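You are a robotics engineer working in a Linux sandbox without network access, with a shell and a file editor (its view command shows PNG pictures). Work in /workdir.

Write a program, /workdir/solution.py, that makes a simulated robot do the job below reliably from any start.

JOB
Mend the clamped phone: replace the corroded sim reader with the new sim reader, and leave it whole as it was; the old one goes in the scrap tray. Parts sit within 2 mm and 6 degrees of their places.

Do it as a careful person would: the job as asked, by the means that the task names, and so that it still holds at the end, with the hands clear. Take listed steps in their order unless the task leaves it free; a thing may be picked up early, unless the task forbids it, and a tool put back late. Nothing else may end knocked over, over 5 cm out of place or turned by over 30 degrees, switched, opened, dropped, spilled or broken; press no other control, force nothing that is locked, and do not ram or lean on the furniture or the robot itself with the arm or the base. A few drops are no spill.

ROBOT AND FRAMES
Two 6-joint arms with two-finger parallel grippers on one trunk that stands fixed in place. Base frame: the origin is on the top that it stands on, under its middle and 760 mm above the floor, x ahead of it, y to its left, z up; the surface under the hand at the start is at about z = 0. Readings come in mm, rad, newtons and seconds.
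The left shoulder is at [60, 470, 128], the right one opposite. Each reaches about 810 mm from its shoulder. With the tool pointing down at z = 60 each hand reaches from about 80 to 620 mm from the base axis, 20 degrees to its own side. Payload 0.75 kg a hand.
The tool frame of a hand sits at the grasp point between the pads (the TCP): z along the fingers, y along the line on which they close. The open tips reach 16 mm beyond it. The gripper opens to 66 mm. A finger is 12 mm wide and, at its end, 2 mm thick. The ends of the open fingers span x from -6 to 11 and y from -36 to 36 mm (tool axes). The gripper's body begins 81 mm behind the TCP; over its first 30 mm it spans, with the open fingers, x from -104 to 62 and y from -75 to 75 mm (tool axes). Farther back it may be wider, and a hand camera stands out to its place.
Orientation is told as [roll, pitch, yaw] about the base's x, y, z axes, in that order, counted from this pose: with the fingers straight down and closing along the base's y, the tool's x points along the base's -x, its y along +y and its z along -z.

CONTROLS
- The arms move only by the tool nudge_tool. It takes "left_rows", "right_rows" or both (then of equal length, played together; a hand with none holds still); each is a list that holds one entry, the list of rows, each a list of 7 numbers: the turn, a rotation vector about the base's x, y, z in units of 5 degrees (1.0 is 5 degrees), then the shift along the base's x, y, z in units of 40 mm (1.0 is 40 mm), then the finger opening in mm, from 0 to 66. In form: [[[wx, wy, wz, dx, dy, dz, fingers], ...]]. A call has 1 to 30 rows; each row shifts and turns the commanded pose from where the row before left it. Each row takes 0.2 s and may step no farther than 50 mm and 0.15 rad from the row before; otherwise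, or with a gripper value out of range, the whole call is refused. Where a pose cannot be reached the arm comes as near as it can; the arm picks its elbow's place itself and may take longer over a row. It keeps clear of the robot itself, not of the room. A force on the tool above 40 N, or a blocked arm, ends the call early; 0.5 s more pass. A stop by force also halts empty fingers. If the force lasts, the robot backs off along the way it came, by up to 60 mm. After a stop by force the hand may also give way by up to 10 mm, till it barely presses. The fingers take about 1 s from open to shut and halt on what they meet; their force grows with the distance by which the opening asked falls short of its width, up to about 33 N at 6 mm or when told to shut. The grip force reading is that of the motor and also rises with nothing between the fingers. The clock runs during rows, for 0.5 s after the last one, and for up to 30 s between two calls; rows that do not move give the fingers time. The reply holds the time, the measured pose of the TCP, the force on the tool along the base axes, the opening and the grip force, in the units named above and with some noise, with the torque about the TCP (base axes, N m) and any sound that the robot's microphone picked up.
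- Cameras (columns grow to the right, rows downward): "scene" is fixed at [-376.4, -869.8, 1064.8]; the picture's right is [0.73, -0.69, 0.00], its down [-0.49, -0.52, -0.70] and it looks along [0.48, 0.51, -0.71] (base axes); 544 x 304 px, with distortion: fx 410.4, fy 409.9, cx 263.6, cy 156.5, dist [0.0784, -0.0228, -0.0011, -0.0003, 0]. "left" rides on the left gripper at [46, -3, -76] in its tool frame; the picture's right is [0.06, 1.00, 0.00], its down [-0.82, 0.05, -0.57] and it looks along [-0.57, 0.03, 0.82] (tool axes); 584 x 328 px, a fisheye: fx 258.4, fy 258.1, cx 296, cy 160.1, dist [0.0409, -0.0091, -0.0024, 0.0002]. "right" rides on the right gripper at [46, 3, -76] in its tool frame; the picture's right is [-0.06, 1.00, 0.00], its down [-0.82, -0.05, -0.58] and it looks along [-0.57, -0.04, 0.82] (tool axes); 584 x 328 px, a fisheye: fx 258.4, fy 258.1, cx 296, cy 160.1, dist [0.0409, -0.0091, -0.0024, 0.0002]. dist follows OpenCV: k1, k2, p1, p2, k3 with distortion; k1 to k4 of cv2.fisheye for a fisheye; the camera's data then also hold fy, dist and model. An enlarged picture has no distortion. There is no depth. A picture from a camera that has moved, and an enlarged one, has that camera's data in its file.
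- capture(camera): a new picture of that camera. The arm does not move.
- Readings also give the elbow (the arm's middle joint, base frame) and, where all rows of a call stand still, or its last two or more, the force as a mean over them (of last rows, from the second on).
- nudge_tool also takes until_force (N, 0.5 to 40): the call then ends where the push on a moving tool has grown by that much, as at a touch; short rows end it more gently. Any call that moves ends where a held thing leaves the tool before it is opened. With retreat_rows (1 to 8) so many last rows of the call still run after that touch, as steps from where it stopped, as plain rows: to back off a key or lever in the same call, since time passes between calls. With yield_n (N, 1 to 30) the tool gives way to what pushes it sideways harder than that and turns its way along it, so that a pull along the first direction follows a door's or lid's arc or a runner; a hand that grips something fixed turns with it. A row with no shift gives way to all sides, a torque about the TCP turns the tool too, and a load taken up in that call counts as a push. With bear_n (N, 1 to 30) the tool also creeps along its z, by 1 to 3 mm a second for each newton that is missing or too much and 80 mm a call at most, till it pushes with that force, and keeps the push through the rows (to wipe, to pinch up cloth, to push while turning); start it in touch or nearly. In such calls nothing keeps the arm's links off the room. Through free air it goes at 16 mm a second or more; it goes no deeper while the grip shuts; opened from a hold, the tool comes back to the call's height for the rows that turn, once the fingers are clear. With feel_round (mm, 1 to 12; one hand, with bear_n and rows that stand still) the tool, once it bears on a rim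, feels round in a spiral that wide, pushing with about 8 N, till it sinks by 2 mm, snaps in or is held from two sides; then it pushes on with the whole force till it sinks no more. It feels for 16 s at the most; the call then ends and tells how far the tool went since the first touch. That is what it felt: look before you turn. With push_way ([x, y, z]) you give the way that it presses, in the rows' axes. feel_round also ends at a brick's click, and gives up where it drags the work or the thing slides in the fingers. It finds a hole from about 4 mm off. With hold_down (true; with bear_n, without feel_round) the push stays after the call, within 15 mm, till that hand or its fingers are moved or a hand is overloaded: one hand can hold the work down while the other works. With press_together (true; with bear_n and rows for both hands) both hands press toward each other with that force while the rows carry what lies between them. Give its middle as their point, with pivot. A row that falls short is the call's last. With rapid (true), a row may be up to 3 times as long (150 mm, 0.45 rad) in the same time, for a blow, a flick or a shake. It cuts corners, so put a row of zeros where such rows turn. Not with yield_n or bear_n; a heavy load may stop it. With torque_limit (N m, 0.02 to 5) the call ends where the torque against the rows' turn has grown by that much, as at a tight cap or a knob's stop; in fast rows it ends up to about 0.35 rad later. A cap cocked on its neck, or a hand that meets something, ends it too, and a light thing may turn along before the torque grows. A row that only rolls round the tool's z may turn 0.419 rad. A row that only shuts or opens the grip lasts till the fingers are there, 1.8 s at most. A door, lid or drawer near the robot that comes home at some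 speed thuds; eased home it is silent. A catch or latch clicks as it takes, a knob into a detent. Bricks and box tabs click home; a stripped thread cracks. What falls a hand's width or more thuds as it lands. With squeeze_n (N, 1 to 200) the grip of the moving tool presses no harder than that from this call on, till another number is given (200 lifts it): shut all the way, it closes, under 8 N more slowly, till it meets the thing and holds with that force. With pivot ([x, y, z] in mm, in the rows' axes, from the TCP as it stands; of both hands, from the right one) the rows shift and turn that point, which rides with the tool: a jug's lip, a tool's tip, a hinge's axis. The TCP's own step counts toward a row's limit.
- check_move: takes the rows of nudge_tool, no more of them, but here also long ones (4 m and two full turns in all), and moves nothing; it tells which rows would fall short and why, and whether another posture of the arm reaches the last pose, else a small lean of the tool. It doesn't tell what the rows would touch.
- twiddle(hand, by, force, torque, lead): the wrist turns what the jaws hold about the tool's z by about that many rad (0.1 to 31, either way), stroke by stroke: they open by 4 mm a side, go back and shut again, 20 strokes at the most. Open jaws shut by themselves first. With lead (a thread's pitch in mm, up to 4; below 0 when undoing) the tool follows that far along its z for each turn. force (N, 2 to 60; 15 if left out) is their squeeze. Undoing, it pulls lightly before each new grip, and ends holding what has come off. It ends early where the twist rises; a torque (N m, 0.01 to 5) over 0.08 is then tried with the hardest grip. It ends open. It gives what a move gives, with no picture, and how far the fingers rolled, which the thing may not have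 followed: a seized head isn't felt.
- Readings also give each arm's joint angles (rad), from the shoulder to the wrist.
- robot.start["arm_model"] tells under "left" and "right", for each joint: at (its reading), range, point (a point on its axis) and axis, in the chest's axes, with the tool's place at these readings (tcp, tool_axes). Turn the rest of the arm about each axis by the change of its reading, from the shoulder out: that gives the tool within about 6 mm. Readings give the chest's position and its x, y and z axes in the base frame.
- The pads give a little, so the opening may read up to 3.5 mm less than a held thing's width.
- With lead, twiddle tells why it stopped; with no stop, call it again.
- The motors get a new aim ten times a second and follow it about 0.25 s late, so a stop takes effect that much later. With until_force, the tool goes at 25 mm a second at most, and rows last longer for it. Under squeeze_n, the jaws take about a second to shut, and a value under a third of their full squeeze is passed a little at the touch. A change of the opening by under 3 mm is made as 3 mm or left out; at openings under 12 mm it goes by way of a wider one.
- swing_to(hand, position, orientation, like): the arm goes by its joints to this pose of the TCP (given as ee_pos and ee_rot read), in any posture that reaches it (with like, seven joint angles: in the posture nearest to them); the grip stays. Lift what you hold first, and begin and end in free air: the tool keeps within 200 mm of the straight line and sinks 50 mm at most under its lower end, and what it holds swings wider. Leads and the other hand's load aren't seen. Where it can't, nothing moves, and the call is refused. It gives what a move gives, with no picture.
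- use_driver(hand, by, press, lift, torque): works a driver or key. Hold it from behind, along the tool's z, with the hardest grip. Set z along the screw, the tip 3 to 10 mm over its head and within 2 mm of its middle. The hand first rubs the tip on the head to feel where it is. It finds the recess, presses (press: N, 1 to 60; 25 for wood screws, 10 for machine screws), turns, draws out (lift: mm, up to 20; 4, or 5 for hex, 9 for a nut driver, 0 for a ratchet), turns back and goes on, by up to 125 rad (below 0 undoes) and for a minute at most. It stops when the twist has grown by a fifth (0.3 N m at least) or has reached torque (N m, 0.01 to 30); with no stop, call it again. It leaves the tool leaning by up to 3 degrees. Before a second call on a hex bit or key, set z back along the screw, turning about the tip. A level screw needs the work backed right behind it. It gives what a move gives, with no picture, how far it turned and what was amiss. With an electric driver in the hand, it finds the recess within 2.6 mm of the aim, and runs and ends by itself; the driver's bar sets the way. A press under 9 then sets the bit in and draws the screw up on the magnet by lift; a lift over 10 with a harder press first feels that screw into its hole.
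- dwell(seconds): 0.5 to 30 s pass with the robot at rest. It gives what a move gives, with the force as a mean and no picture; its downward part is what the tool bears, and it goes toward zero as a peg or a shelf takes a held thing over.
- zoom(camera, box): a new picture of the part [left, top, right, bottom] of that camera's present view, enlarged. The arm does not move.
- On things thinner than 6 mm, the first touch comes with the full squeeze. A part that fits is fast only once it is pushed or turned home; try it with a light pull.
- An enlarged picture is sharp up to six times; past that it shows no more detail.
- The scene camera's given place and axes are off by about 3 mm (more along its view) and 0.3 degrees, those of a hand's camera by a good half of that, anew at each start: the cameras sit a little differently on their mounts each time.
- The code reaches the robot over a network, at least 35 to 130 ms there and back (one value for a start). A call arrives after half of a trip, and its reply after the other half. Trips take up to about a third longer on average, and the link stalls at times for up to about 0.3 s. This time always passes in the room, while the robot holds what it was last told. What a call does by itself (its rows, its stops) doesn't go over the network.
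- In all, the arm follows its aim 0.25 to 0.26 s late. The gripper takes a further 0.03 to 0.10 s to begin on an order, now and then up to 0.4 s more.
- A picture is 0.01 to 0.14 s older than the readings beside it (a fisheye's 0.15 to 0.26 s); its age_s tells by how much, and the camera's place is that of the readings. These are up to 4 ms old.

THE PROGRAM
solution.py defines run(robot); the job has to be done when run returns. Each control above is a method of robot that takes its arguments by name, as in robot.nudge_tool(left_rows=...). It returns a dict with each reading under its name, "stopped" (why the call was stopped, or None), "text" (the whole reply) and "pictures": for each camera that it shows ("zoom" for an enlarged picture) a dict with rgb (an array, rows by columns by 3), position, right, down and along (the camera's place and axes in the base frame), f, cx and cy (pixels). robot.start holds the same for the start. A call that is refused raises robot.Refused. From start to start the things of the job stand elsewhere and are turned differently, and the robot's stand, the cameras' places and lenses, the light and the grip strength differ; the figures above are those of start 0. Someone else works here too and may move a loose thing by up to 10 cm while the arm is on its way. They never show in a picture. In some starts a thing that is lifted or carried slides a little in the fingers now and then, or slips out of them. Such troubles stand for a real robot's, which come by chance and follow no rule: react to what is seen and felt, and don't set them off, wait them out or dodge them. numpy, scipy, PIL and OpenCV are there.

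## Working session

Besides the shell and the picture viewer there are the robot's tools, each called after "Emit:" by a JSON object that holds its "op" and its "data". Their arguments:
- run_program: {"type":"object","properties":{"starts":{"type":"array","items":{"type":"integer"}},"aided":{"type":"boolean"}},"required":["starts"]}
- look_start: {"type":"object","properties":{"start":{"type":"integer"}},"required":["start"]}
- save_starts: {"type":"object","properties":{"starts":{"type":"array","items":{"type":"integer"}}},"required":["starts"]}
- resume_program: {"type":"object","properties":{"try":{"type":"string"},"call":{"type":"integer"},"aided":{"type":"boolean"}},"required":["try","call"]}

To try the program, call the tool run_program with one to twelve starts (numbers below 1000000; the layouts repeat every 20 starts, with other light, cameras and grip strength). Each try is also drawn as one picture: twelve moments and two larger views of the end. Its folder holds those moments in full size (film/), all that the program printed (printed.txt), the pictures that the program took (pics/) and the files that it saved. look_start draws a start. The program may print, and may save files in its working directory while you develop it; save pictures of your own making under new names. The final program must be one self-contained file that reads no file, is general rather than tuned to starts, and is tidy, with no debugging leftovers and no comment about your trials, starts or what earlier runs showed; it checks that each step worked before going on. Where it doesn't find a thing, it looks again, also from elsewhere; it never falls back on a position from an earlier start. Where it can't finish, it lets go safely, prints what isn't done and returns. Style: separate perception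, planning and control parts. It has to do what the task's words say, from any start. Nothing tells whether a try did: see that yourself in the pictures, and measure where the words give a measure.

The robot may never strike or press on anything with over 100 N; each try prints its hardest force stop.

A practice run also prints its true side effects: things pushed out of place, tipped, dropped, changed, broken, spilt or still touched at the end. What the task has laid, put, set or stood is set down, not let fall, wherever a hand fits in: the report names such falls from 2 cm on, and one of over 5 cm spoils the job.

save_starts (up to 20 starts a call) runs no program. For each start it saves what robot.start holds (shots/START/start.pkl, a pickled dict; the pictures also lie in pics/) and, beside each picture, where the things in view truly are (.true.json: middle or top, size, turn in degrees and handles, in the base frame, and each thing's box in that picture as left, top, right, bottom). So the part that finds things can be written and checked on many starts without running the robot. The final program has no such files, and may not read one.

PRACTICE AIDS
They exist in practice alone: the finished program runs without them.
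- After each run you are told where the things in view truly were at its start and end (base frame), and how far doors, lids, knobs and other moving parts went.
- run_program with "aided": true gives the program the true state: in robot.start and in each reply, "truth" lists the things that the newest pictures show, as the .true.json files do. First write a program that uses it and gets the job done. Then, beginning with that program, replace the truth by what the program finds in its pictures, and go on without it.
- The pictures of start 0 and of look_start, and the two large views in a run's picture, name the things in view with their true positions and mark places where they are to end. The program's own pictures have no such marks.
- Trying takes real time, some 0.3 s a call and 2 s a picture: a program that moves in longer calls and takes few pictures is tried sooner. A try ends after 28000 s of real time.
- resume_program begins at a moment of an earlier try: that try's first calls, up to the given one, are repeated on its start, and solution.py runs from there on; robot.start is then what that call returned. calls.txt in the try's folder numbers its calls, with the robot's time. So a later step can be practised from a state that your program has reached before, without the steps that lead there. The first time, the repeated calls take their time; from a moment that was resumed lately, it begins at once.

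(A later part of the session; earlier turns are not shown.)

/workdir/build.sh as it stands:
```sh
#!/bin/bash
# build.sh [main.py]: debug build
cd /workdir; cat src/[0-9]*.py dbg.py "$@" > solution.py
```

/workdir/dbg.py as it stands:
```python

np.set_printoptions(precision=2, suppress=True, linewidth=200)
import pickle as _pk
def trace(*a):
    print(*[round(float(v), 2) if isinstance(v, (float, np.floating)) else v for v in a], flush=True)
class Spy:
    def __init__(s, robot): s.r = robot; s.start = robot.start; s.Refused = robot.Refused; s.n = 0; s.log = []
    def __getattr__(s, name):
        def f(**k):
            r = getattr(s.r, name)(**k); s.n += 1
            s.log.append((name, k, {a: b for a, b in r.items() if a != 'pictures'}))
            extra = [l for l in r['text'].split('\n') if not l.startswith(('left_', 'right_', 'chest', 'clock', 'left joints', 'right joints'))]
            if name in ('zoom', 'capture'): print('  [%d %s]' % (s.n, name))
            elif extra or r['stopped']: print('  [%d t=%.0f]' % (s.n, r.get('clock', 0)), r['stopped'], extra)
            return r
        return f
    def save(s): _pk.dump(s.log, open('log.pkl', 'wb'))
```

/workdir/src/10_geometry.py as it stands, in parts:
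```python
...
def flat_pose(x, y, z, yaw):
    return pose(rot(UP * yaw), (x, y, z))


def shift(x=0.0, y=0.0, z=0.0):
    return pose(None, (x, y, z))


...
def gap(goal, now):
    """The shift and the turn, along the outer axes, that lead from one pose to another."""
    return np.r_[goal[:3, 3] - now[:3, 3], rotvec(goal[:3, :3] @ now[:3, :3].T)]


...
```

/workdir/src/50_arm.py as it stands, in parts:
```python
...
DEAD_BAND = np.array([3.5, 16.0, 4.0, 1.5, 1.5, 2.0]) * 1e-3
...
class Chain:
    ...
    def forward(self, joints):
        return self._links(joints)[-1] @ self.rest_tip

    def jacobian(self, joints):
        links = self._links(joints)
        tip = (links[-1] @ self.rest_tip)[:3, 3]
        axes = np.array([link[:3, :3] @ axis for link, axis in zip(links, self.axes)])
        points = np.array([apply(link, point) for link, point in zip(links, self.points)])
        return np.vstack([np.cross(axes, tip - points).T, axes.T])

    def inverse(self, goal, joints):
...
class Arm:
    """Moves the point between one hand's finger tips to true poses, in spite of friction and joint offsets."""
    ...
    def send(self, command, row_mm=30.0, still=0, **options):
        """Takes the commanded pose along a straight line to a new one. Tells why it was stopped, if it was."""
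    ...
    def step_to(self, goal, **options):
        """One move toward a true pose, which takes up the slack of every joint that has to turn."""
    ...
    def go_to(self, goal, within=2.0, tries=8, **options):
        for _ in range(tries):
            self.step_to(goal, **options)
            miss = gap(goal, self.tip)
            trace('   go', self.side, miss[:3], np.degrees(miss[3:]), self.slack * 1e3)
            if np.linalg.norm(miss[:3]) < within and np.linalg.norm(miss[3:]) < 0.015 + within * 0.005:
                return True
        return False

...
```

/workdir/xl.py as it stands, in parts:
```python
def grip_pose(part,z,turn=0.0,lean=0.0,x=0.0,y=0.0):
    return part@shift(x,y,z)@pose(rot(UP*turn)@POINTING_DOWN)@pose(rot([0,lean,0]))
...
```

```bash
cd /workdir
cat > exp.py <<'E'
def fine_step(A,goal,gain,bands,lock,still,rows=1):
    joints=A.joints; miss=gap(goal,A.tip)
    weights=np.array([1,1,1,30,30,100.0]); slope=A.chain.jacobian(joints)*weights[:,None]; cost=np.full(6,10.0)**2
    turn=np.linalg.solve(slope.T@slope+np.diag(cost),slope.T@(miss*weights))
    cost[1]=1e12; without=np.linalg.solve(slope.T@slope+np.diag(cost),slope.T@(miss*weights))
    if np.linalg.norm(miss*weights-slope@without)<lock: turn=without
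    turn=turn*gain
    want=np.clip(turn/1.5e-3,-1,1)
    extra=bands*(DEAD_BAND*np.sign(turn)-A.slack)*np.abs(want)
    A.send(A.chain.forward(A.chain.inverse(A.command,joints)+turn+extra),still=still,row_mm=30/rows if rows==1 else 0.8)
def run(robot):
    robot=Spy(robot); R=Arm(robot,'right'); L=Arm(robot,'left'); PH=flat_pose(330,0,0,-np.pi/2); rng=np.random.default_rng(0)
    L.go_to(grip_pose(PH,170,x=-230),within=30)
    V={'A':None,'B':(.7,np.zeros(6),0,0),'C':(.7,np.array([.6,1,.6,0,0,0]),.6,0),'D':(.5,np.array([.5,1,.5,0,0,0]),.8,0),'E':(.7,np.array([.6,1,.6,0,0,0]),.6,2),'F':(1,np.zeros(6),1,0)}
    res={k:[] for k in V}
    for rep in range(6):
      for k,v in V.items():
        G=grip_pose(PH,70,x=rng.uniform(-20,20),y=rng.uniform(-20,20))
        R.step_to(shift(0,0,30)@G); R.step_to(shift(0,0,8)@G); M=[]
        for i in range(10):
            if v is None: R.step_to(G)
            else: fine_step(R,G,*v)
            M.append(gap(G,R.tip))
        res[k].append(M)
    for k,M in res.items():
        M=np.array(M); lat=np.hypot(M[...,0],M[...,1]); print(k,'lat',np.sqrt((lat**2).mean(0)),'\n  z',np.sqrt((M[...,2]**2).mean(0)),'tilt',np.degrees(np.linalg.norm(M[...,3:],axis=-1)).mean().round(2),'hit',((lat<.5)&(abs(M[...,2])<.7))[:,2:].mean().round(2))
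    robot.save()
E
sed -i "s/^            trace('   go'/            0 and trace('   go'/" src/50_arm.py; ./build.sh xl.py exp.py
```

```text
(no output)
```

Emit:
{"op": "run_program", "data": {"starts": [0,1], "aided": true}}

```text
start 0: the program ran to its end; ended at 381 s after 433 calls; force stops 0; side effects: none; picture: runs/016_start0/film.png
truly, at the start (base frame, mm): clamped keypad phone middle [293.0, 10.0, 19.0], turned -90.0 degrees; new sim reader middle [295.0, 170.0, 18.0], turned -90.0 degrees; battery cover middle [293.0, 10.0, 32.0], turned -90.0 degrees; scrap tray top [278.0, -187.0, 17.0], turned -97.0 degrees; scrap tray middle [278.0, -187.0, 21.0], turned -97.0 degrees; opening card middle [380.0, -34.0, 4.0], turned -20.0 degrees; glue remover middle [454.0, -174.0, 28.0], turned 9.0 degrees; toothbrush middle [446.0, -91.0, 12.0], turned -4.0 degrees; precision screwdriver middle [440.0, -108.0, 12.0], turned -3.0 degrees; right mouse button middle [380.0, -263.0, 37.0], slid to -0.0 (shut 0.0, open 1.0); scroll wheel middle [379.0, -276.0, 41.0], turned to 0.0 degrees (shut 0.0, open 360.0); computer mouse middle [355.0, -277.0, 32.0], turned 4.0 degrees; left mouse button middle [382.0, -289.0, 37.0], slid to -0.0 (shut 0.0, open 1.0); slim screwdriver middle [486.0, -129.0, 4.0], turned 0.0 degrees; spare part pad middle [295.0, 170.0, 10.0], turned -90.0 degrees; tweezer leg middle [413.0, 24.0, 7.0], turned to -0.0 degrees (shut 0.0, open 5.0)
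truly, at the end (base frame, mm): clamped keypad phone middle [293.0, 10.0, 19.0], turned -90.0 degrees; new sim reader middle [295.0, 170.0, 18.0], turned -90.0 degrees; battery cover middle [293.0, 10.0, 32.0], turned -90.0 degrees; scrap tray top [278.0, -187.0, 17.0], turned -97.0 degrees; opening card middle [380.0, -34.0, 4.0], turned -20.0 degrees; tweezer leg middle [413.0, 24.0, 7.0], turned to -0.0 degrees (shut 0.0, open 5.0); tweezers middle [409.0, 18.0, 7.0], turned -159.0 degrees; toothbrush middle [446.0, -91.0, 12.0], turned -4.0 degrees; silicone work mat middle [400.0, 100.0, 4.0], turned -90.0 degrees; magnet pin middle [422.0, 97.0, 16.0], turned -86.0 degrees; magnet pin middle [459.0, 71.0, 16.0], turned -86.0 degrees; opened phone middle [485.0, -39.0, 11.0], turned -89.0 degrees; precision screwdriver middle [440.0, -108.0, 12.0], turned -3.0 degrees; wiping tissue middle [488.0, -7.0, 15.0], its own corners [[462.0, 36.0, 16.0], [448.0, -28.0, 12.0], [510.0, -52.0, 12.0], [532.0, 13.0, 9.0]], 86% lying open; phone mainboard middle [461.0, 98.0, 16.0], turned -86.0 degrees; magnet pin middle [488.0, 73.0, 16.0], turned -86.0 degrees
truly, parts that move: right mouse button slides from 0 (shut) to 1 (open) mm: -0 at the start, -0 to -0 on the way, -0 at the end; scroll wheel turns from 0 (shut) to 360 (open) degrees: 0 at the start, 0 to 0 on the way, 0 at the end; left mouse button slides from 0 (shut) to 1 (open) mm: -0 at the start, -0 to -0 on the way, -0 at the end; tweezer leg turns from 0 (shut) to 5 (open) degrees: -0 at the start, -0 to -0 on the way, -0 at the end
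A lat [1.32 1.02 0.81 1.19 1.4  1.27 1.52 1.42 0.72 0.77] 
  z [1.51 1.32 1.55 1.62 1.26 1.89 0.96 0.97 0.83 0.3 ] tilt 0.42 hit 0.17
B lat [2.31 0.94 1.22 1.37 0.87 1.05 1.61 1.2  0.86 1.56] 
  z [3.52 2.08 2.97 2.77 2.72 2.95 2.71 2.31 1.9  1.73] tilt 0.34 hit 0.0
C lat [1.39 1.45 1.57 1.12 0.97 1.07 1.03 0.8  0.95 0.75] 
  z [2.8  1.87 1.44 0.82 0.88 0.75 0.73 0.74 0.79 0.64] tilt 0.41 hit 0.08
D lat [1.46 1.28 1.27 0.99 1.09 1.02 0.95 0.61 0.61 0.7 ] 
  z [6.12 3.64 1.81 1.14 1.32 1.41 0.73 0.4  0.42 0.31] tilt 0.45 hit 0.31
E lat [2.29 1.72 1.38 1.05 1.09 1.24 0.99 1.15 1.16 0.86] 
  z [2.07 2.41 1.86 1.58 1.4  1.18 1.42 1.73 1.93 1.46] tilt 0.41 hit 0.04
F lat [2.26 1.51 1.46 1.18 1.13 0.98 1.32 1.34 0.82 1.08] 
  z [2.04 2.56 2.38 1.01 0.77 0.76 1.31 0.48 1.22 0.81] tilt 0.41 hit 0.04

start 1: the program ran to its end; ended at 378 s after 433 calls; force stops 0; side effects: none; picture: runs/016_start1/film.png
truly, at the start (base frame, mm): clamped keypad phone middle [343.0, 10.0, 19.0], turned -90.0 degrees; new sim reader middle [345.0, 170.0, 18.0], turned -90.0 degrees; battery cover middle [343.0, 10.0, 32.0], turned -90.0 degrees; scrap tray top [323.0, -189.0, 17.0], turned -90.0 degrees; scrap tray middle [323.0, -189.0, 21.0], turned -90.0 degrees; spare part pad middle [345.0, 170.0, 10.0], turned -90.0 degrees; right mouse button middle [430.0, -263.0, 37.0], slid to -0.0 (shut 0.0, open 1.0); computer mouse middle [405.0, -277.0, 32.0], turned 4.0 degrees; magnet pin middle [472.0, 97.0, 16.0], turned -86.0 degrees; silicone work mat middle [450.0, 100.0, 4.0], turned -90.0 degrees; glue remover middle [504.0, -174.0, 28.0], turned 9.0 degrees; opening card middle [430.0, -34.0, 4.0], turned -20.0 degrees; tweezer leg middle [463.0,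 24.0, 7.0], turned to -0.0 degrees (shut 0.0, open 5.0); precision screwdriver middle [490.0, -108.0, 12.0], turned -4.0 degrees; toothbrush middle [496.0, -91.0, 12.0], turned -4.0 degrees; tweezers middle [459.0, 17.0, 7.0], turned -159.0 degrees
truly, at the end (base frame, mm): clamped keypad phone middle [343.0, 10.0, 19.0], turned -90.0 degrees; new sim reader middle [345.0, 170.0, 18.0], turned -90.0 degrees; battery cover middle [343.0, 10.0, 32.0], turned -90.0 degrees; scrap tray top [323.0, -189.0, 17.0], turned -90.0 degrees; opening card middle [430.0, -34.0, 4.0], turned -20.0 degrees; tweezer leg middle [463.0, 24.0, 7.0], turned to -0.0 degrees (shut 0.0, open 5.0); tweezers middle [459.0, 17.0, 7.0], turned -159.0 degrees; silicone work mat middle [450.0, 100.0, 4.0], turned -90.0 degrees; magnet pin middle [472.0, 97.0, 16.0], turned -86.0 degrees; toothbrush middle [496.0, -91.0, 12.0], turned -4.0 degrees; magnet pin middle [509.0, 71.0, 16.0], turned -86.0 degrees; precision screwdriver middle [490.0, -108.0, 12.0], turned -4.0 degrees; scrap tray middle [323.0, -189.0, 21.0], turned -90.0 degrees; opened phone middle [535.0, -39.0, 11.0], turned -89.0 degrees; spare part pad middle [345.0, 170.0, 10.0], turned -90.0 degrees; wiping tissue middle [538.0, -7.0, 15.0], its own corners [[512.0, 36.0, 16.0], [498.0, -28.0, 12.0], [560.0, -53.0, 12.0], [582.0, 12.0, 9.0]], 86% lying open
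truly, parts that move: right mouse button slides from 0 (shut) to 1 (open) mm: -0 at the start, -0 to -0 on the way, -0 at the end; tweezer leg turns from 0 (shut) to 5 (open) degrees: -0 at the start, -0 to -0 on the way, -0 at the end
A lat [0.99 0.64 0.59 0.7  0.55 0.49 0.47 0.49 0.73 0.65] 
  z [1.46 2.61 1.84 0.78 1.14 1.32 1.08 1.56 1.55 2.07] tilt 0.29 hit 0.29
B lat [1.85 1.31 1.22 1.12 0.95 0.81 1.07 0.81 0.73 0.85] 
  z [2.37 0.89 1.65 2.73 3.08 2.65 2.29 2.18 1.07 1.13] tilt 0.31 hit 0.0
C lat [2.24 1.86 1.39 0.67 1.19 0.98 0.74 0.52 0.56 0.5 ] 
  z [2.79 1.9  2.09 1.06 1.06 0.67 1.01 0.84 0.88 0.72] tilt 0.32 hit 0.27
D lat [1.71 1.68 1.45 1.27 0.98 1.15 1.19 0.95 0.92 0.76] 
  z [3.99 2.12 1.26 0.9  0.73 1.24 1.01 0.84 0.65 0.51] tilt 0.3 hit 0.15
E lat [2.   1.53 1.04 0.73 0.73 0.55 0.55 0.51 0.63 0.74] 
  z [2.27 0.73 1.76 1.73 1.46 0.95 0.95 1.   1.34 1.8 ] tilt 0.37 hit 0.29
F lat [1.71 1.45 1.31 0.75 0.82 0.94 0.83 0.68 0.53 0.79] 
  z [1.56 2.12 1.98 1.55 0.99 1.03 0.97 1.68 0.95 0.87] tilt 0.3 hit 0.19
```

```bash
cd /workdir && ls && ls src runs && cat build.sh && cat src/00_head.py src/10_geometry.py
```

```text
an1.py
an2.py
an3.py
an4.py
an5.py
an6.py
an7.py
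an8.py
an9.py
build.sh
cam.py
dbg.py
dev.py
exp.py
fit.py
kin.py
m1.py
m2.py
mont.py
pics
poses005.pkl
runs
shots
solution.py
src
start0
xl.py
xlib.py
runs:
002_start9
003_start1
004_start0
005_start0
006_start0
007_start0
008_start0
009_start0
010_start0
011_start0
012_start0
013_start0
014_start0
015_start0
016_start0
016_start1

src:
00_head.py
10_geometry.py
20_tracking.py
30_models.py
50_arm.py
55_eyes.py
#!/bin/bash
# build.sh [main.py]: debug build
cd /workdir; cat src/[0-9]*.py dbg.py "$@" > solution.py
"""Replace the corroded SIM reader of a clamped phone with a new one.

The cover and the battery come off and are laid aside, the old reader goes into the scrap tray, and the new
reader, the battery and the cover are pressed home. The arms' readings are several degrees off, so every
grip and every fit is aimed by matching models of the parts to the hand cameras' pictures.

Lengths are in mm, angles in rad, forces in N; a pose is a 4 x 4 matrix.
"""
from dataclasses import dataclass

import cv2
import numpy as np
from scipy.ndimage import gaussian_filter1d
from scipy.spatial.transform import Rotation


# ======================================================================================================
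# Geometry
# ======================================================================================================

UP = np.array([0.0, 0.0, 1.0])
POINTING_DOWN = np.diag([-1.0, 1.0, -1.0])


def rot(vector):
    """The rotation matrix of a rotation vector."""
    return cv2.Rodrigues(np.asarray(vector, float))[0]


def rotvec(matrix):
    return Rotation.from_matrix(matrix).as_rotvec()


def pose(rotation=None, position=(0, 0, 0)):
    result = np.eye(4)
    if rotation is not None:
        result[:3, :3] = rotation
    result[:3, 3] = position
    return result


def flat_pose(x, y, z, yaw):
    return pose(rot(UP * yaw), (x, y, z))


def shift(x=0.0, y=0.0, z=0.0):
    return pose(None, (x, y, z))


def inv(a):
    return pose(a[:3, :3].T, -a[:3, :3].T @ a[:3, 3])


def apply(a, points):
    return np.asarray(points, float) @ a[:3, :3].T + a[:3, 3]


def from_step(step):
    """The pose made of a shift and a rotation vector."""
    return pose(rot(step[3:]), step[:3])


def to_step(a):
    return np.r_[a[:3, 3], rotvec(a[:3, :3])]


def gap(goal, now):
    """The shift and the turn, along the outer axes, that lead from one pose to another."""
    return np.r_[goal[:3, 3] - now[:3, 3], rotvec(goal[:3, :3] @ now[:3, :3].T)]


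def moved(a, step):
    return pose(rot(step[3:]) @ a[:3, :3], a[:3, 3] + step[:3])


def yaw_of(a):
    return np.arctan2(a[1, 0], a[0, 0])


def tilt_of(a):
    return np.arccos(np.clip(a[2, 2], -1, 1))


def wrapped(angle, period=2 * np.pi):
    return (angle + period / 2) % period - period / 2


def unit(vectors):
    return vectors / (np.linalg.norm(vectors, axis=-1, keepdims=True) + 1e-12)
```

```bash
cd /workdir && cat src/20_tracking.py src/30_models.py
```

```text
# ======================================================================================================
# Perception: pictures and edge matching
# ======================================================================================================

class View:
    """A picture with its lens, a fisheye or a pinhole. `camera` is its pose as the robot reads it."""

    def __init__(self, picture):
        self.rgb = np.asarray(picture["rgb"], np.float32)
        self.focal = np.array([picture["f"], picture.get("fy", picture["f"])])
        self.centre = np.array([picture["cx"], picture["cy"]])
        self.fisheye = np.array(picture["dist"]) if picture.get("model") == "fisheye" else None
        axes = np.array([picture["right"], picture["down"], picture["along"]]).T
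        self.camera = pose(Rotation.from_matrix(axes).as_matrix(), picture["position"])
        self.size = np.array(self.rgb.shape[1::-1])
        self.blind = np.zeros(self.rgb.shape[:2], np.uint8)

    def _stretch(self, angle):
        return 1 + sum(k * angle ** (2 * i + 2) for i, k in enumerate(self.fisheye))

    def project(self, points):
        points = np.asarray(points, float)
        if self.fisheye is None:
            return points[..., :2] / np.maximum(points[..., 2:], 1e-3) * self.focal + self.centre
        radius = np.maximum(np.hypot(points[..., 0], points[..., 1]), 1e-9)
        angle = np.arctan2(radius, points[..., 2])
        return points[..., :2] * (angle * self._stretch(angle) / radius)[..., None] * self.focal + self.centre

    def rays(self, pixels):
        flat = (np.asarray(pixels, float) - self.centre) / self.focal
        if self.fisheye is None:
            return unit(np.concatenate([flat, np.ones_like(flat[..., :1])], -1))
        radius = np.maximum(np.linalg.norm(flat, axis=-1, keepdims=True), 1e-9)
        angle = radius
        for _ in range(8):
            angle = radius / self._stretch(angle)
        return np.concatenate([flat * np.sin(angle) / radius, np.cos(angle)], -1)

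    def colours(self, pixels):
        pixels = np.asarray(pixels, np.float32)
        grid = pixels if pixels.ndim == 3 else pixels[None]
        found = cv2.remap(self.rgb, grid, None, cv2.INTER_LINEAR, borderMode=cv2.BORDER_REPLICATE)
        return found if pixels.ndim == 3 else found[0]

    def shows(self, pixels):
        """Which pixels lie in the picture and are not covered."""
        inside = np.all((pixels > 3) & (pixels < self.size - 4), axis=-1)
        at = np.clip(np.round(pixels), 0, self.size - 1).astype(int)
        return inside & (self.blind[at[..., 1], at[..., 0]] == 0)

    def cover(self, corners, margin=3):
        """Marks what a convex body, given by its corners in the camera's frame, hides."""
        share = np.linspace(0, 1, 7)[:, None, None, None]
        between = (corners[None, :, None] * share + corners[None, None] * (1 - share)).reshape(-1, 3)
        hull = cv2.convexHull(np.clip(self.project(between[between[:, 2] > 5]), -5000, 5000).astype(np.int32))
        cv2.fillConvexPoly(self.blind, hull, 1)
        cv2.polylines(self.blind, [hull], True, 1, 2 * margin)


class Edges:
    """Samples along a model's edges: place, direction along, direction outward, and the mix of red, green
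    and blue that falls off outward."""

    def __init__(self, points, along, outward, tint):
        self.points = np.asarray(points, float).reshape(-1, 3)
        self.along, self.outward, self.tint = (np.broadcast_to(np.asarray(a, float), self.points.shape)
                                               for a in (along, outward, tint))

    def _arrays(self):
        return self.points, self.along, self.outward, self.tint

    def __len__(self):
        return len(self.points)

    def __getitem__(self, chosen):
        return Edges(*(a[chosen] for a in self._arrays()))

    def __add__(self, other):
        return Edges(*(np.vstack(pair) for pair in zip(self._arrays(), other._arrays())))

    def facing(self, eye):
        return ((eye - self.points) * self.outward).sum(1) > 0

    def silhouette(self, eye, foot):
        """Of an upright body's top outline: where a side is in view, its foot bounds the body instead."""
        points = self.points.copy()
        points[self.facing(eye), 2] = foot
        return Edges(points, self.along, self.outward, self.tint)

    def unhidden(self, eye, boxes):
        """The samples whose line of sight passes none of the boxes, each a pair of opposite corners."""
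        sight = eye - self.points
        sight = np.where(np.abs(sight) < 1e-9, 1e-9, sight)
        seen = np.ones(len(self), bool)
        for corners in boxes:
            crossings = (np.array(corners, float)[:, None] - self.points) / sight
            enters, leaves = np.maximum(crossings.min(0).max(1), 0), crossings.max(0).min(1)
            seen &= (leaves - enters) * np.linalg.norm(sight, axis=1) < 0.3
        return self[seen]


def line(start, end, outward, tint, count):
    start, end = np.array(start, float), np.array(end, float)
    share = (np.arange(count)[:, None] + 0.5) / count
    return Edges(start + share * (end - start), unit(end - start), outward, tint)


def arc(x, y, z, radius, tint, count, begin=0.0, sweep=2 * np.pi):
    angles = begin + (np.arange(count) + 0.5) / count * sweep
    outward = np.c_[np.cos(angles), np.sin(angles), np.zeros(count)]
    return Edges(outward * radius + (x, y, z), np.cross(UP, outward), outward, tint)


def rectangle(half_x, half_y, z, tint, counts, x=0.0, y=0.0, radius=0.0):
    """A level outline; `counts` are the samples on a side along x and on a side along y."""
    run_x, run_y = half_x - radius, half_y - radius
    sides = [line((x - run_x, y + s * half_y, z), (x + run_x, y + s * half_y, z), (0, s, 0), tint, counts[0])
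             + line((x + s * half_x, y - run_y, z), (x + s * half_x, y + run_y, z), (s, 0, 0), tint, counts[1])
             for s in (-1, 1)]
    if radius > 2:
        sides += [arc(x + sx * run_x, y + sy * run_y, z, radius, tint, 3, i * np.pi / 2, np.pi / 2)
                  for i, (sx, sy) in enumerate([(1, 1), (-1, 1), (-1, -1), (1, -1)])]
    return sum(sides[1:], sides[0])


@dataclass
class Match:
    """A model's pose in the camera's frame, how sure it is, and how much of the model the picture bears out."""
    pose: np.ndarray
    information: np.ndarray
    agreeing: int
    share: float


def find_edges(view, at, edges, reach):
    """Seeks each edge across its expected line. Gives the places found, the lines' normals, and which hold."""
    pixels = view.project(apply(at, edges.points))
    tangent = unit(view.project(apply(at, edges.points + 0.1 * edges.along)) - pixels)
    normal = np.c_[tangent[:, 1], -tangent[:, 0]]
    outward = view.project(apply(at, edges.points + 0.1 * edges.outward)) - pixels
    normal *= np.sign((normal * outward).sum(1))[:, None]
    offsets = np.arange(-reach - 3, reach + 3.01, 0.5)
    track = pixels[:, None] + offsets[None, :, None] * normal[:, None]
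    profile = sum(view.colours(track + aside * tangent[:, None]) for aside in (-1.5, 0, 1.5)) / 3
    fall = -2 * gaussian_filter1d((profile * edges.tint[:, None]).sum(-1), 2, axis=1, order=1)
    peaks = np.zeros(fall.shape, bool)
    peaks[:, 1:-1] = (fall[:, 1:-1] >= fall[:, :-2]) & (fall[:, 1:-1] > fall[:, 2:])
    peaks &= view.shows(track) & (np.abs(offsets) <= reach)
    worth = np.where(peaks, fall, 0) * (1 - 0.6 * (offsets / (reach + 3)) ** 2)
    best, rows = np.clip(worth.argmax(1), 1, len(offsets) - 2), np.arange(len(edges))
    before, peak, after = (fall[rows, best + i] for i in (-1, 0, 1))
    offset = offsets[best] + 0.25 * np.clip((before - after) / np.minimum(before - 2 * peak + after, -1e-6), -2, 2)
    in_view = view.shows(pixels)
    return pixels + offset[:, None] * normal, normal, in_view & (worth.max(1) > 2.0), in_view


def match_edges(view, guess, model, spread, reaches):
    """Fits a model's pose to a picture from coarse to fine.

    `model(eye, fine)` gives the edges seen from a place in the model's frame; `spread` tells how far the
    pose may lie from the guess along and about the model's axes; `reaches` are the search widths in pixels.
    """
    at, prior = guess, np.diag(1 / np.square(spread))
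    probes = np.diag([1e-2] * 3 + [1e-4] * 3)
    for reach in reaches:
        edges = model(inv(at)[:3, 3], reach <= 4)
        found, normal, holds, in_view = find_edges(view, at, edges, reach)
        for scale in np.array([2, 2, 1, 1, 1]) * max(reach / 3, 1.0):
            pixels = view.project(apply(at, edges.points))
            miss = ((found - pixels) * normal).sum(1)
            slope = np.array([((view.project(apply(at @ from_step(p), edges.points)) - pixels) * normal).sum(1)
                              / p.sum() for p in probes]).T
            weight = holds / (1 + (miss / scale) ** 2) ** 2 / (0.4 * reach) ** 2
            information = slope.T @ (slope * weight[:, None])
            pull = slope.T @ (weight * miss) + prior @ to_step(inv(at) @ guess)
            at = at @ from_step(np.linalg.solve(information + prior, pull))
    agreeing = holds & (np.abs(miss) < 1.5)
    return Match(at, information, int(agreeing.sum()), agreeing.sum() / max(in_view.sum(), 1))


# ======================================================================================================
# Perception: models of the things
# ======================================================================================================

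RED_FALLS = (1, -1, 0)
GREY_ON_BLUE = (1.5, 0, -0.5)
ORANGE_FALLS = (1, 0, -1)
LIGHT_FALLS = (0.33, 0.33, 0.33)
DARK_FALLS = (-0.33, -0.33, -0.33)


def finger_edges(opening):
    """The fingers' outline, in the frame of the point between their tips."""
    sides = []
    for s in (-1, 1):
        pad = s * (opening / 2 - 0.05)
        sides.append(line((4, pad, 0), (-4, pad, 0), (0, -s, 0), DARK_FALLS, 12)
                     + line((-5.36, pad + 0.1 * s, -1), (-12.1, pad + 2 * s, -20), (-1, -s, 0), DARK_FALLS, 12)
                     + line((5.19, pad + 2.08 * s, -1), (8.75, pad + 11.1 * s, -20), (1, 0.3 * s, 1), DARK_FALLS, 12))
    return sides[0] + sides[1]


def finger_bodies(opening):
    """The corners of a wedge round each finger, in the same frame."""
    corners = np.array([(x + flare * up, opening / 2 + y + lean * up, -up) for up in (0, 60)
                        for x, flare in ((5, 0.22), (-5, -0.37)) for y, lean in ((0, 0.09), (1.7, 0.52))])
    return [corners, corners * (1, -1, 1)]


def clamp_edges(eye, phone_top):
    """The clamp's plate and jaws. The frame lies on the bench under the phone's middle, x toward the screw."""
    phone, screw = ((-56, -24, 13), (56, 24, phone_top)), ((65, -5, 13), (79, 5, 24))
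    plate = rectangle(78.15, 36.72, 13.4, GREY_ON_BLUE, (40, 24))
    edges = plate.unhidden(eye, [phone, screw, ((-66, -17.5, 13), (66, 17.5, 25))])
    for s in (-1, 1):
        jaw = rectangle(4.6, 16.67, 24.3, ORANGE_FALLS, (3, 12), x=s * 60.65)
        edges += jaw[~jaw.facing(eye) & (jaw.outward[:, 0] * s > -0.5)].unhidden(eye, [phone, screw])
    return edges


def cover_edges(eye, fine):
    """The battery cover; its frame lies in the middle of its rim, x toward the speaker."""
    edges = rectangle(56.0, 23.78, 13.9, RED_FALLS, (36, 16), radius=5.8).silhouette(eye, 0.0)
    edges += arc(-42.36, 0, 14.15, 5.05, (0, 0.7, 0.7), 16)
    if fine:
        for i in range(4):
            edges += rectangle(0.57, 6.06, 13.9, (-1, 0, 0), (1, 4), x=41.96 + (i - 1.5) * 2.43)
    return edges


def closed_phone_edges(eye, fine):
    cover = cover_edges(eye - (0, 0, 24.1), fine)
    return clamp_edges(eye, 38) + Edges(cover.points + (0, 0, 24.1), cover.along, cover.outward, cover.tint)
```

```bash
cd /workdir && cat src/50_arm.py src/55_eyes.py dbg.py
```

```text
# ======================================================================================================
# Control: one arm
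# ======================================================================================================

TIP = shift(4, 0, 16)
OPEN = 66.0
TURNING_JOINTS = [0, 1, 3, 4, 5, 6]
DEAD_BAND = np.array([3.5, 16.0, 4.0, 1.5, 1.5, 2.0]) * 1e-3
SHOULDER = 1


class Chain:
    """An arm's kinematics as the robot tells them, from its joints to the point between the finger tips."""

    def __init__(self, start, side):
        model = start["arm_model"][side]
        chest = pose(np.array(start["chest axes"]).T, start["chest position"])
        self.rest = np.array(model["at"])[TURNING_JOINTS]
        self.points = apply(chest, model["point"])[TURNING_JOINTS]
        self.axes = unit(np.array(model["axis"])[TURNING_JOINTS] @ chest[:3, :3].T)
        axes = Rotation.from_matrix(np.array(model["tool_axes"]).T).as_matrix()
        self.rest_tip = chest @ pose(axes, model["tcp"]) @ TIP

    def _links(self, joints):
        links = [np.eye(4)]
        for axis, point, angle in zip(self.axes, self.points, joints - self.rest):
            turn = rot(axis * angle)
            links.append(links[-1] @ pose(turn, point - turn @ point))
        return links

    def forward(self, joints):
        return self._links(joints)[-1] @ self.rest_tip

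    def jacobian(self, joints):
        links = self._links(joints)
        tip = (links[-1] @ self.rest_tip)[:3, 3]
        axes = np.array([link[:3, :3] @ axis for link, axis in zip(links, self.axes)])
        points = np.array([apply(link, point) for link, point in zip(links, self.points)])
        return np.vstack([np.cross(axes, tip - points).T, axes.T])

    def inverse(self, goal, joints):
        joints, weights = np.array(joints), np.array([1, 1, 1, 200, 200, 200.0])
        for _ in range(60):
            miss = gap(goal, self.forward(joints)) * weights
            if np.linalg.norm(miss) < 1e-3:
                break
            slope = self.jacobian(joints) * weights[:, None]
            step = np.linalg.solve(slope.T @ slope + np.eye(6), slope.T @ miss)
            joints += step * min(1, 0.3 / np.abs(step).max())
        return joints


class Arm:
    """Moves the point between one hand's finger tips to true poses, in spite of friction and joint offsets."""

    def __init__(self, robot, side):
        self.robot, self.side = robot, side
        self.chain = Chain(robot.start, side)
        self.reading = robot.start
        self.offsets = np.zeros(6)
        self.command = pose(POINTING_DOWN, self.read("ee_pos")) @ TIP
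        self.slack = np.zeros(6)
        self.opening = OPEN

    def read(self, name):
        return np.array(self.reading[f"{self.side}_{name}"])

    @property
    def read_tip(self):
        return pose(Rotation.from_euler("xyz", self.read("ee_rot")).as_matrix() @ POINTING_DOWN,
                    self.read("ee_pos")) @ TIP

    @property
    def joints(self):
        """The joint readings, refined by the finer reading of the pose."""
        coarse = self.read("joint angles")[TURNING_JOINTS]
        weights = 1 / np.array([0.2] * 3 + [4e-4] * 3)
        slope = self.chain.jacobian(coarse) * weights[:, None]
        miss = gap(self.read_tip, self.chain.forward(coarse)) * weights
        return coarse + np.linalg.solve(slope.T @ slope + np.eye(6) / 6e-4 ** 2, slope.T @ miss)

    def correction(self, joints, offsets):
        """What turns a pose that is read at these joint readings into the true one."""
        return self.chain.forward(joints + offsets) @ inv(self.chain.forward(joints))

    @property
    def tip(self):
        return self.correction(self.joints, self.offsets) @ self.read_tip

    def send(self, command, row_mm=30.0, still=0, **options):
        """Takes the commanded pose along a straight line to a new one. Tells why it was stopped, if it was."""
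        step = gap(command @ inv(TIP), self.command @ inv(TIP))
        count = int(max(1, np.ceil(np.linalg.norm(step[:3]) / row_mm), np.ceil(np.linalg.norm(step[3:]) / 0.14)))
        row = [*np.degrees(step[3:]) / 5 / count, *step[:3] / 40 / count, self.opening]
        rows = [[float(v) for v in row]] * count + [[0, 0, 0, 0, 0, 0, float(self.opening)]] * still
        joints = self.joints
        before = self.chain.inverse(self.command, joints) - joints
        for first in range(0, len(rows), 30):
            self.reading = self.robot.nudge_tool(**{f"{self.side}_rows": [rows[first:first + 30]]}, **options)
            if self.reading["stopped"]:
                break
        self.command = self.read_tip if "now the measured one" in self.reading["text"] else command
        joints = self.joints
        after = self.chain.inverse(self.command, joints) - joints
        self.slack = np.clip(self.slack + after - before, -DEAD_BAND, DEAD_BAND)
        return self.reading["stopped"]

    def step_to(self, goal, **options):
        """One move toward a true pose, which takes up the slack of every joint that has to turn."""
        joints = self.joints
        miss = gap(goal, self.tip)
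        if np.linalg.norm(miss[:3]) > 12 or np.linalg.norm(miss[3:]) > 0.06:
            turn = self.chain.inverse(goal, joints + self.offsets) - joints - self.offsets
        else:
            weights = np.array([1, 1, 1, 30, 30, 100.0])
            slope = self.chain.jacobian(joints + self.offsets) * weights[:, None]
            cost = np.full(6, 10.0) ** 2
            turn = np.linalg.solve(slope.T @ slope + np.diag(cost), slope.T @ (miss * weights))
            cost[SHOULDER] = 1e12
            without = np.linalg.solve(slope.T @ slope + np.diag(cost), slope.T @ (miss * weights))
            if np.linalg.norm(miss * weights - slope @ without) < 0.35:
                turn = without
        wanted = DEAD_BAND * np.clip(turn / 1e-3, -1, 1)
        aim = self.chain.inverse(self.command, joints) + turn + wanted - self.slack
        stopped = self.send(self.chain.forward(aim), **options)
        far = np.abs(self.joints - joints) > 0.02
        self.slack[far] = (DEAD_BAND * np.sign(turn))[far]
        return stopped

    def go_to(self, goal, within=2.0, tries=8, **options):
        for _ in range(tries):
            self.step_to(goal, **options)
            miss = gap(goal, self.tip)
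            0 and trace('   go', self.side, miss[:3], np.degrees(miss[3:]), self.slack * 1e3)
            if np.linalg.norm(miss[:3]) < within and np.linalg.norm(miss[3:]) < 0.015 + within * 0.005:
                return True
        return False

    def set_fingers(self, opening, **options):
        self.opening = opening
        return self.send(self.command, still=3, **options)


# ======================================================================================================
# Perception: the hand cameras, and the arms' calibration
# ======================================================================================================

OFFSET_SPREAD = np.radians([1.0, 1.0, 1.0, 2.5, 2.5, 2.5])


def box_corners(half_x, half_y, foot, top):
    return np.array([(x, y, z) for x in (-half_x, half_x) for y in (-half_y, half_y) for z in (foot, top)], float)


class Eye:
    """The camera on one hand. `mount` is the true pose of the finger tips in its frame."""

    def __init__(self, arm):
        self.arm = arm
        self.lens = View(arm.robot.start["pictures"][arm.side])
        self.read_mount = inv(self.lens.camera) @ arm.read_tip
        self.mount = self.read_mount

    @property
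    def camera(self):
        return self.arm.tip @ inv(self.mount)

    def camera_of(self, view, offsets=None):
        """The true pose from which a picture was taken."""
        offsets = self.arm.offsets if offsets is None else offsets
        return self.arm.correction(view.joints, offsets) @ view.camera @ self.read_mount @ inv(self.mount)

    def _view(self, picture, fingers):
        view = View(picture)
        view.joints = self.arm.joints
        if fingers:
            for body in finger_bodies(float(self.arm.read("gripper_width"))):
                view.cover(apply(self.mount, body))
        return view

    def wide(self):
        return self._view(self.arm.robot.capture(camera=self.arm.side)["pictures"][self.arm.side], True)

    def close_up(self, points, margin=4, fingers=True):
        """An enlarged picture of the given points of the room."""
        pixels = self.lens.project(apply(inv(self.camera), points))
        low = np.clip(pixels.min(0) - margin, 0, self.lens.size - 30)
        high = np.clip(pixels.max(0) + margin, low + 30, self.lens.size)
        reply = self.arm.robot.zoom(camera=self.arm.side, box=[float(v) for v in (*low, *high)])
        return self._view(reply["pictures"]["zoom"], fingers)

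    def find_fingers(self):
        opening = float(self.arm.read("gripper_width"))
        edges = finger_edges(opening)
        view = self.close_up(apply(self.arm.tip, box_corners(14, opening / 2 + 10, -12, 3)), fingers=False)
        match = match_edges(view, self.read_mount, lambda eye, fine: edges, [2, 2, 2, 0.002, 0.002, 0.002],
                            (36, 28, 20, 12, 8, 4, 3))
        trace('fingers', self.arm.side, to_step(inv(self.read_mount) @ match.pose), match.share)
        if match.share > 0.75:
            self.mount = match.pose
        return match.share > 0.75


class Survey:
    """Finds the phone's place and both arms' joint offsets from all the pictures of the phone so far."""

    def __init__(self):
        self.place = None
        self.sightings = []

    @property
    def phone(self):
        return flat_pose(self.place[0], self.place[1], 0, self.place[2])

    def add(self, eye, view, match):
        floor = np.diag(np.square([0.3, 0.3, 0.3, 0.002, 0.002, 0.002]))
        covariance = np.linalg.inv(match.information + np.eye(6) * 1e-6) + floor
        self.sightings.append((eye, view, match.pose, np.linalg.cholesky(np.linalg.inv(covariance)).T))
        if self.place is None:
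            seen = eye.camera_of(view) @ match.pose
            self.place = np.array([seen[0, 3], seen[1, 3], yaw_of(seen)])
        self._solve()

    def _solve(self):
        arms = list({sighting[0].arm: None for sighting in self.sightings})

        def misses(unknowns):
            phone = flat_pose(unknowns[0], unknowns[1], 0, unknowns[2])
            offsets = dict(zip(arms, unknowns[3:].reshape(-1, 6)))
            parts = [weights @ to_step(inv(eye.camera_of(view, offsets[eye.arm]) @ seen) @ phone)
                     for eye, view, seen, weights in self.sightings]
            return np.concatenate(parts + [offset / OFFSET_SPREAD for offset in offsets.values()])

        unknowns = np.concatenate([self.place] + [arm.offsets for arm in arms])
        for _ in range(3):
            miss = misses(unknowns)
            slope = np.array([(misses(unknowns + probe) - miss) / 1e-5 for probe in np.eye(len(unknowns)) * 1e-5]).T
            unknowns = unknowns - np.linalg.lstsq(slope, miss, rcond=None)[0]
        self.place = unknowns[:3]
        for arm, offsets in zip(arms, unknowns[3:].reshape(-1, 6)):
            arm.offsets = offsets


np.set_printoptions(precision=2, suppress=True, linewidth=200)
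import pickle as _pk
def trace(*a):
    print(*[round(float(v), 2) if isinstance(v, (float, np.floating)) else v for v in a], flush=True)
class Spy:
    def __init__(s, robot): s.r = robot; s.start = robot.start; s.Refused = robot.Refused; s.n = 0; s.log = []
    def __getattr__(s, name):
        def f(**k):
            r = getattr(s.r, name)(**k); s.n += 1
            s.log.append((name, k, {a: b for a, b in r.items() if a != 'pictures'}))
            extra = [l for l in r['text'].split('\n') if not l.startswith(('left_', 'right_', 'chest', 'clock', 'left joints', 'right joints'))]
            if name in ('zoom', 'capture'): print('  [%d %s]' % (s.n, name))
            elif extra or r['stopped']: print('  [%d t=%.0f]' % (s.n, r.get('clock', 0)), r['stopped'], extra)
            return r
        return f
    def save(s): _pk.dump(s.log, open('log.pkl', 'wb'))
```

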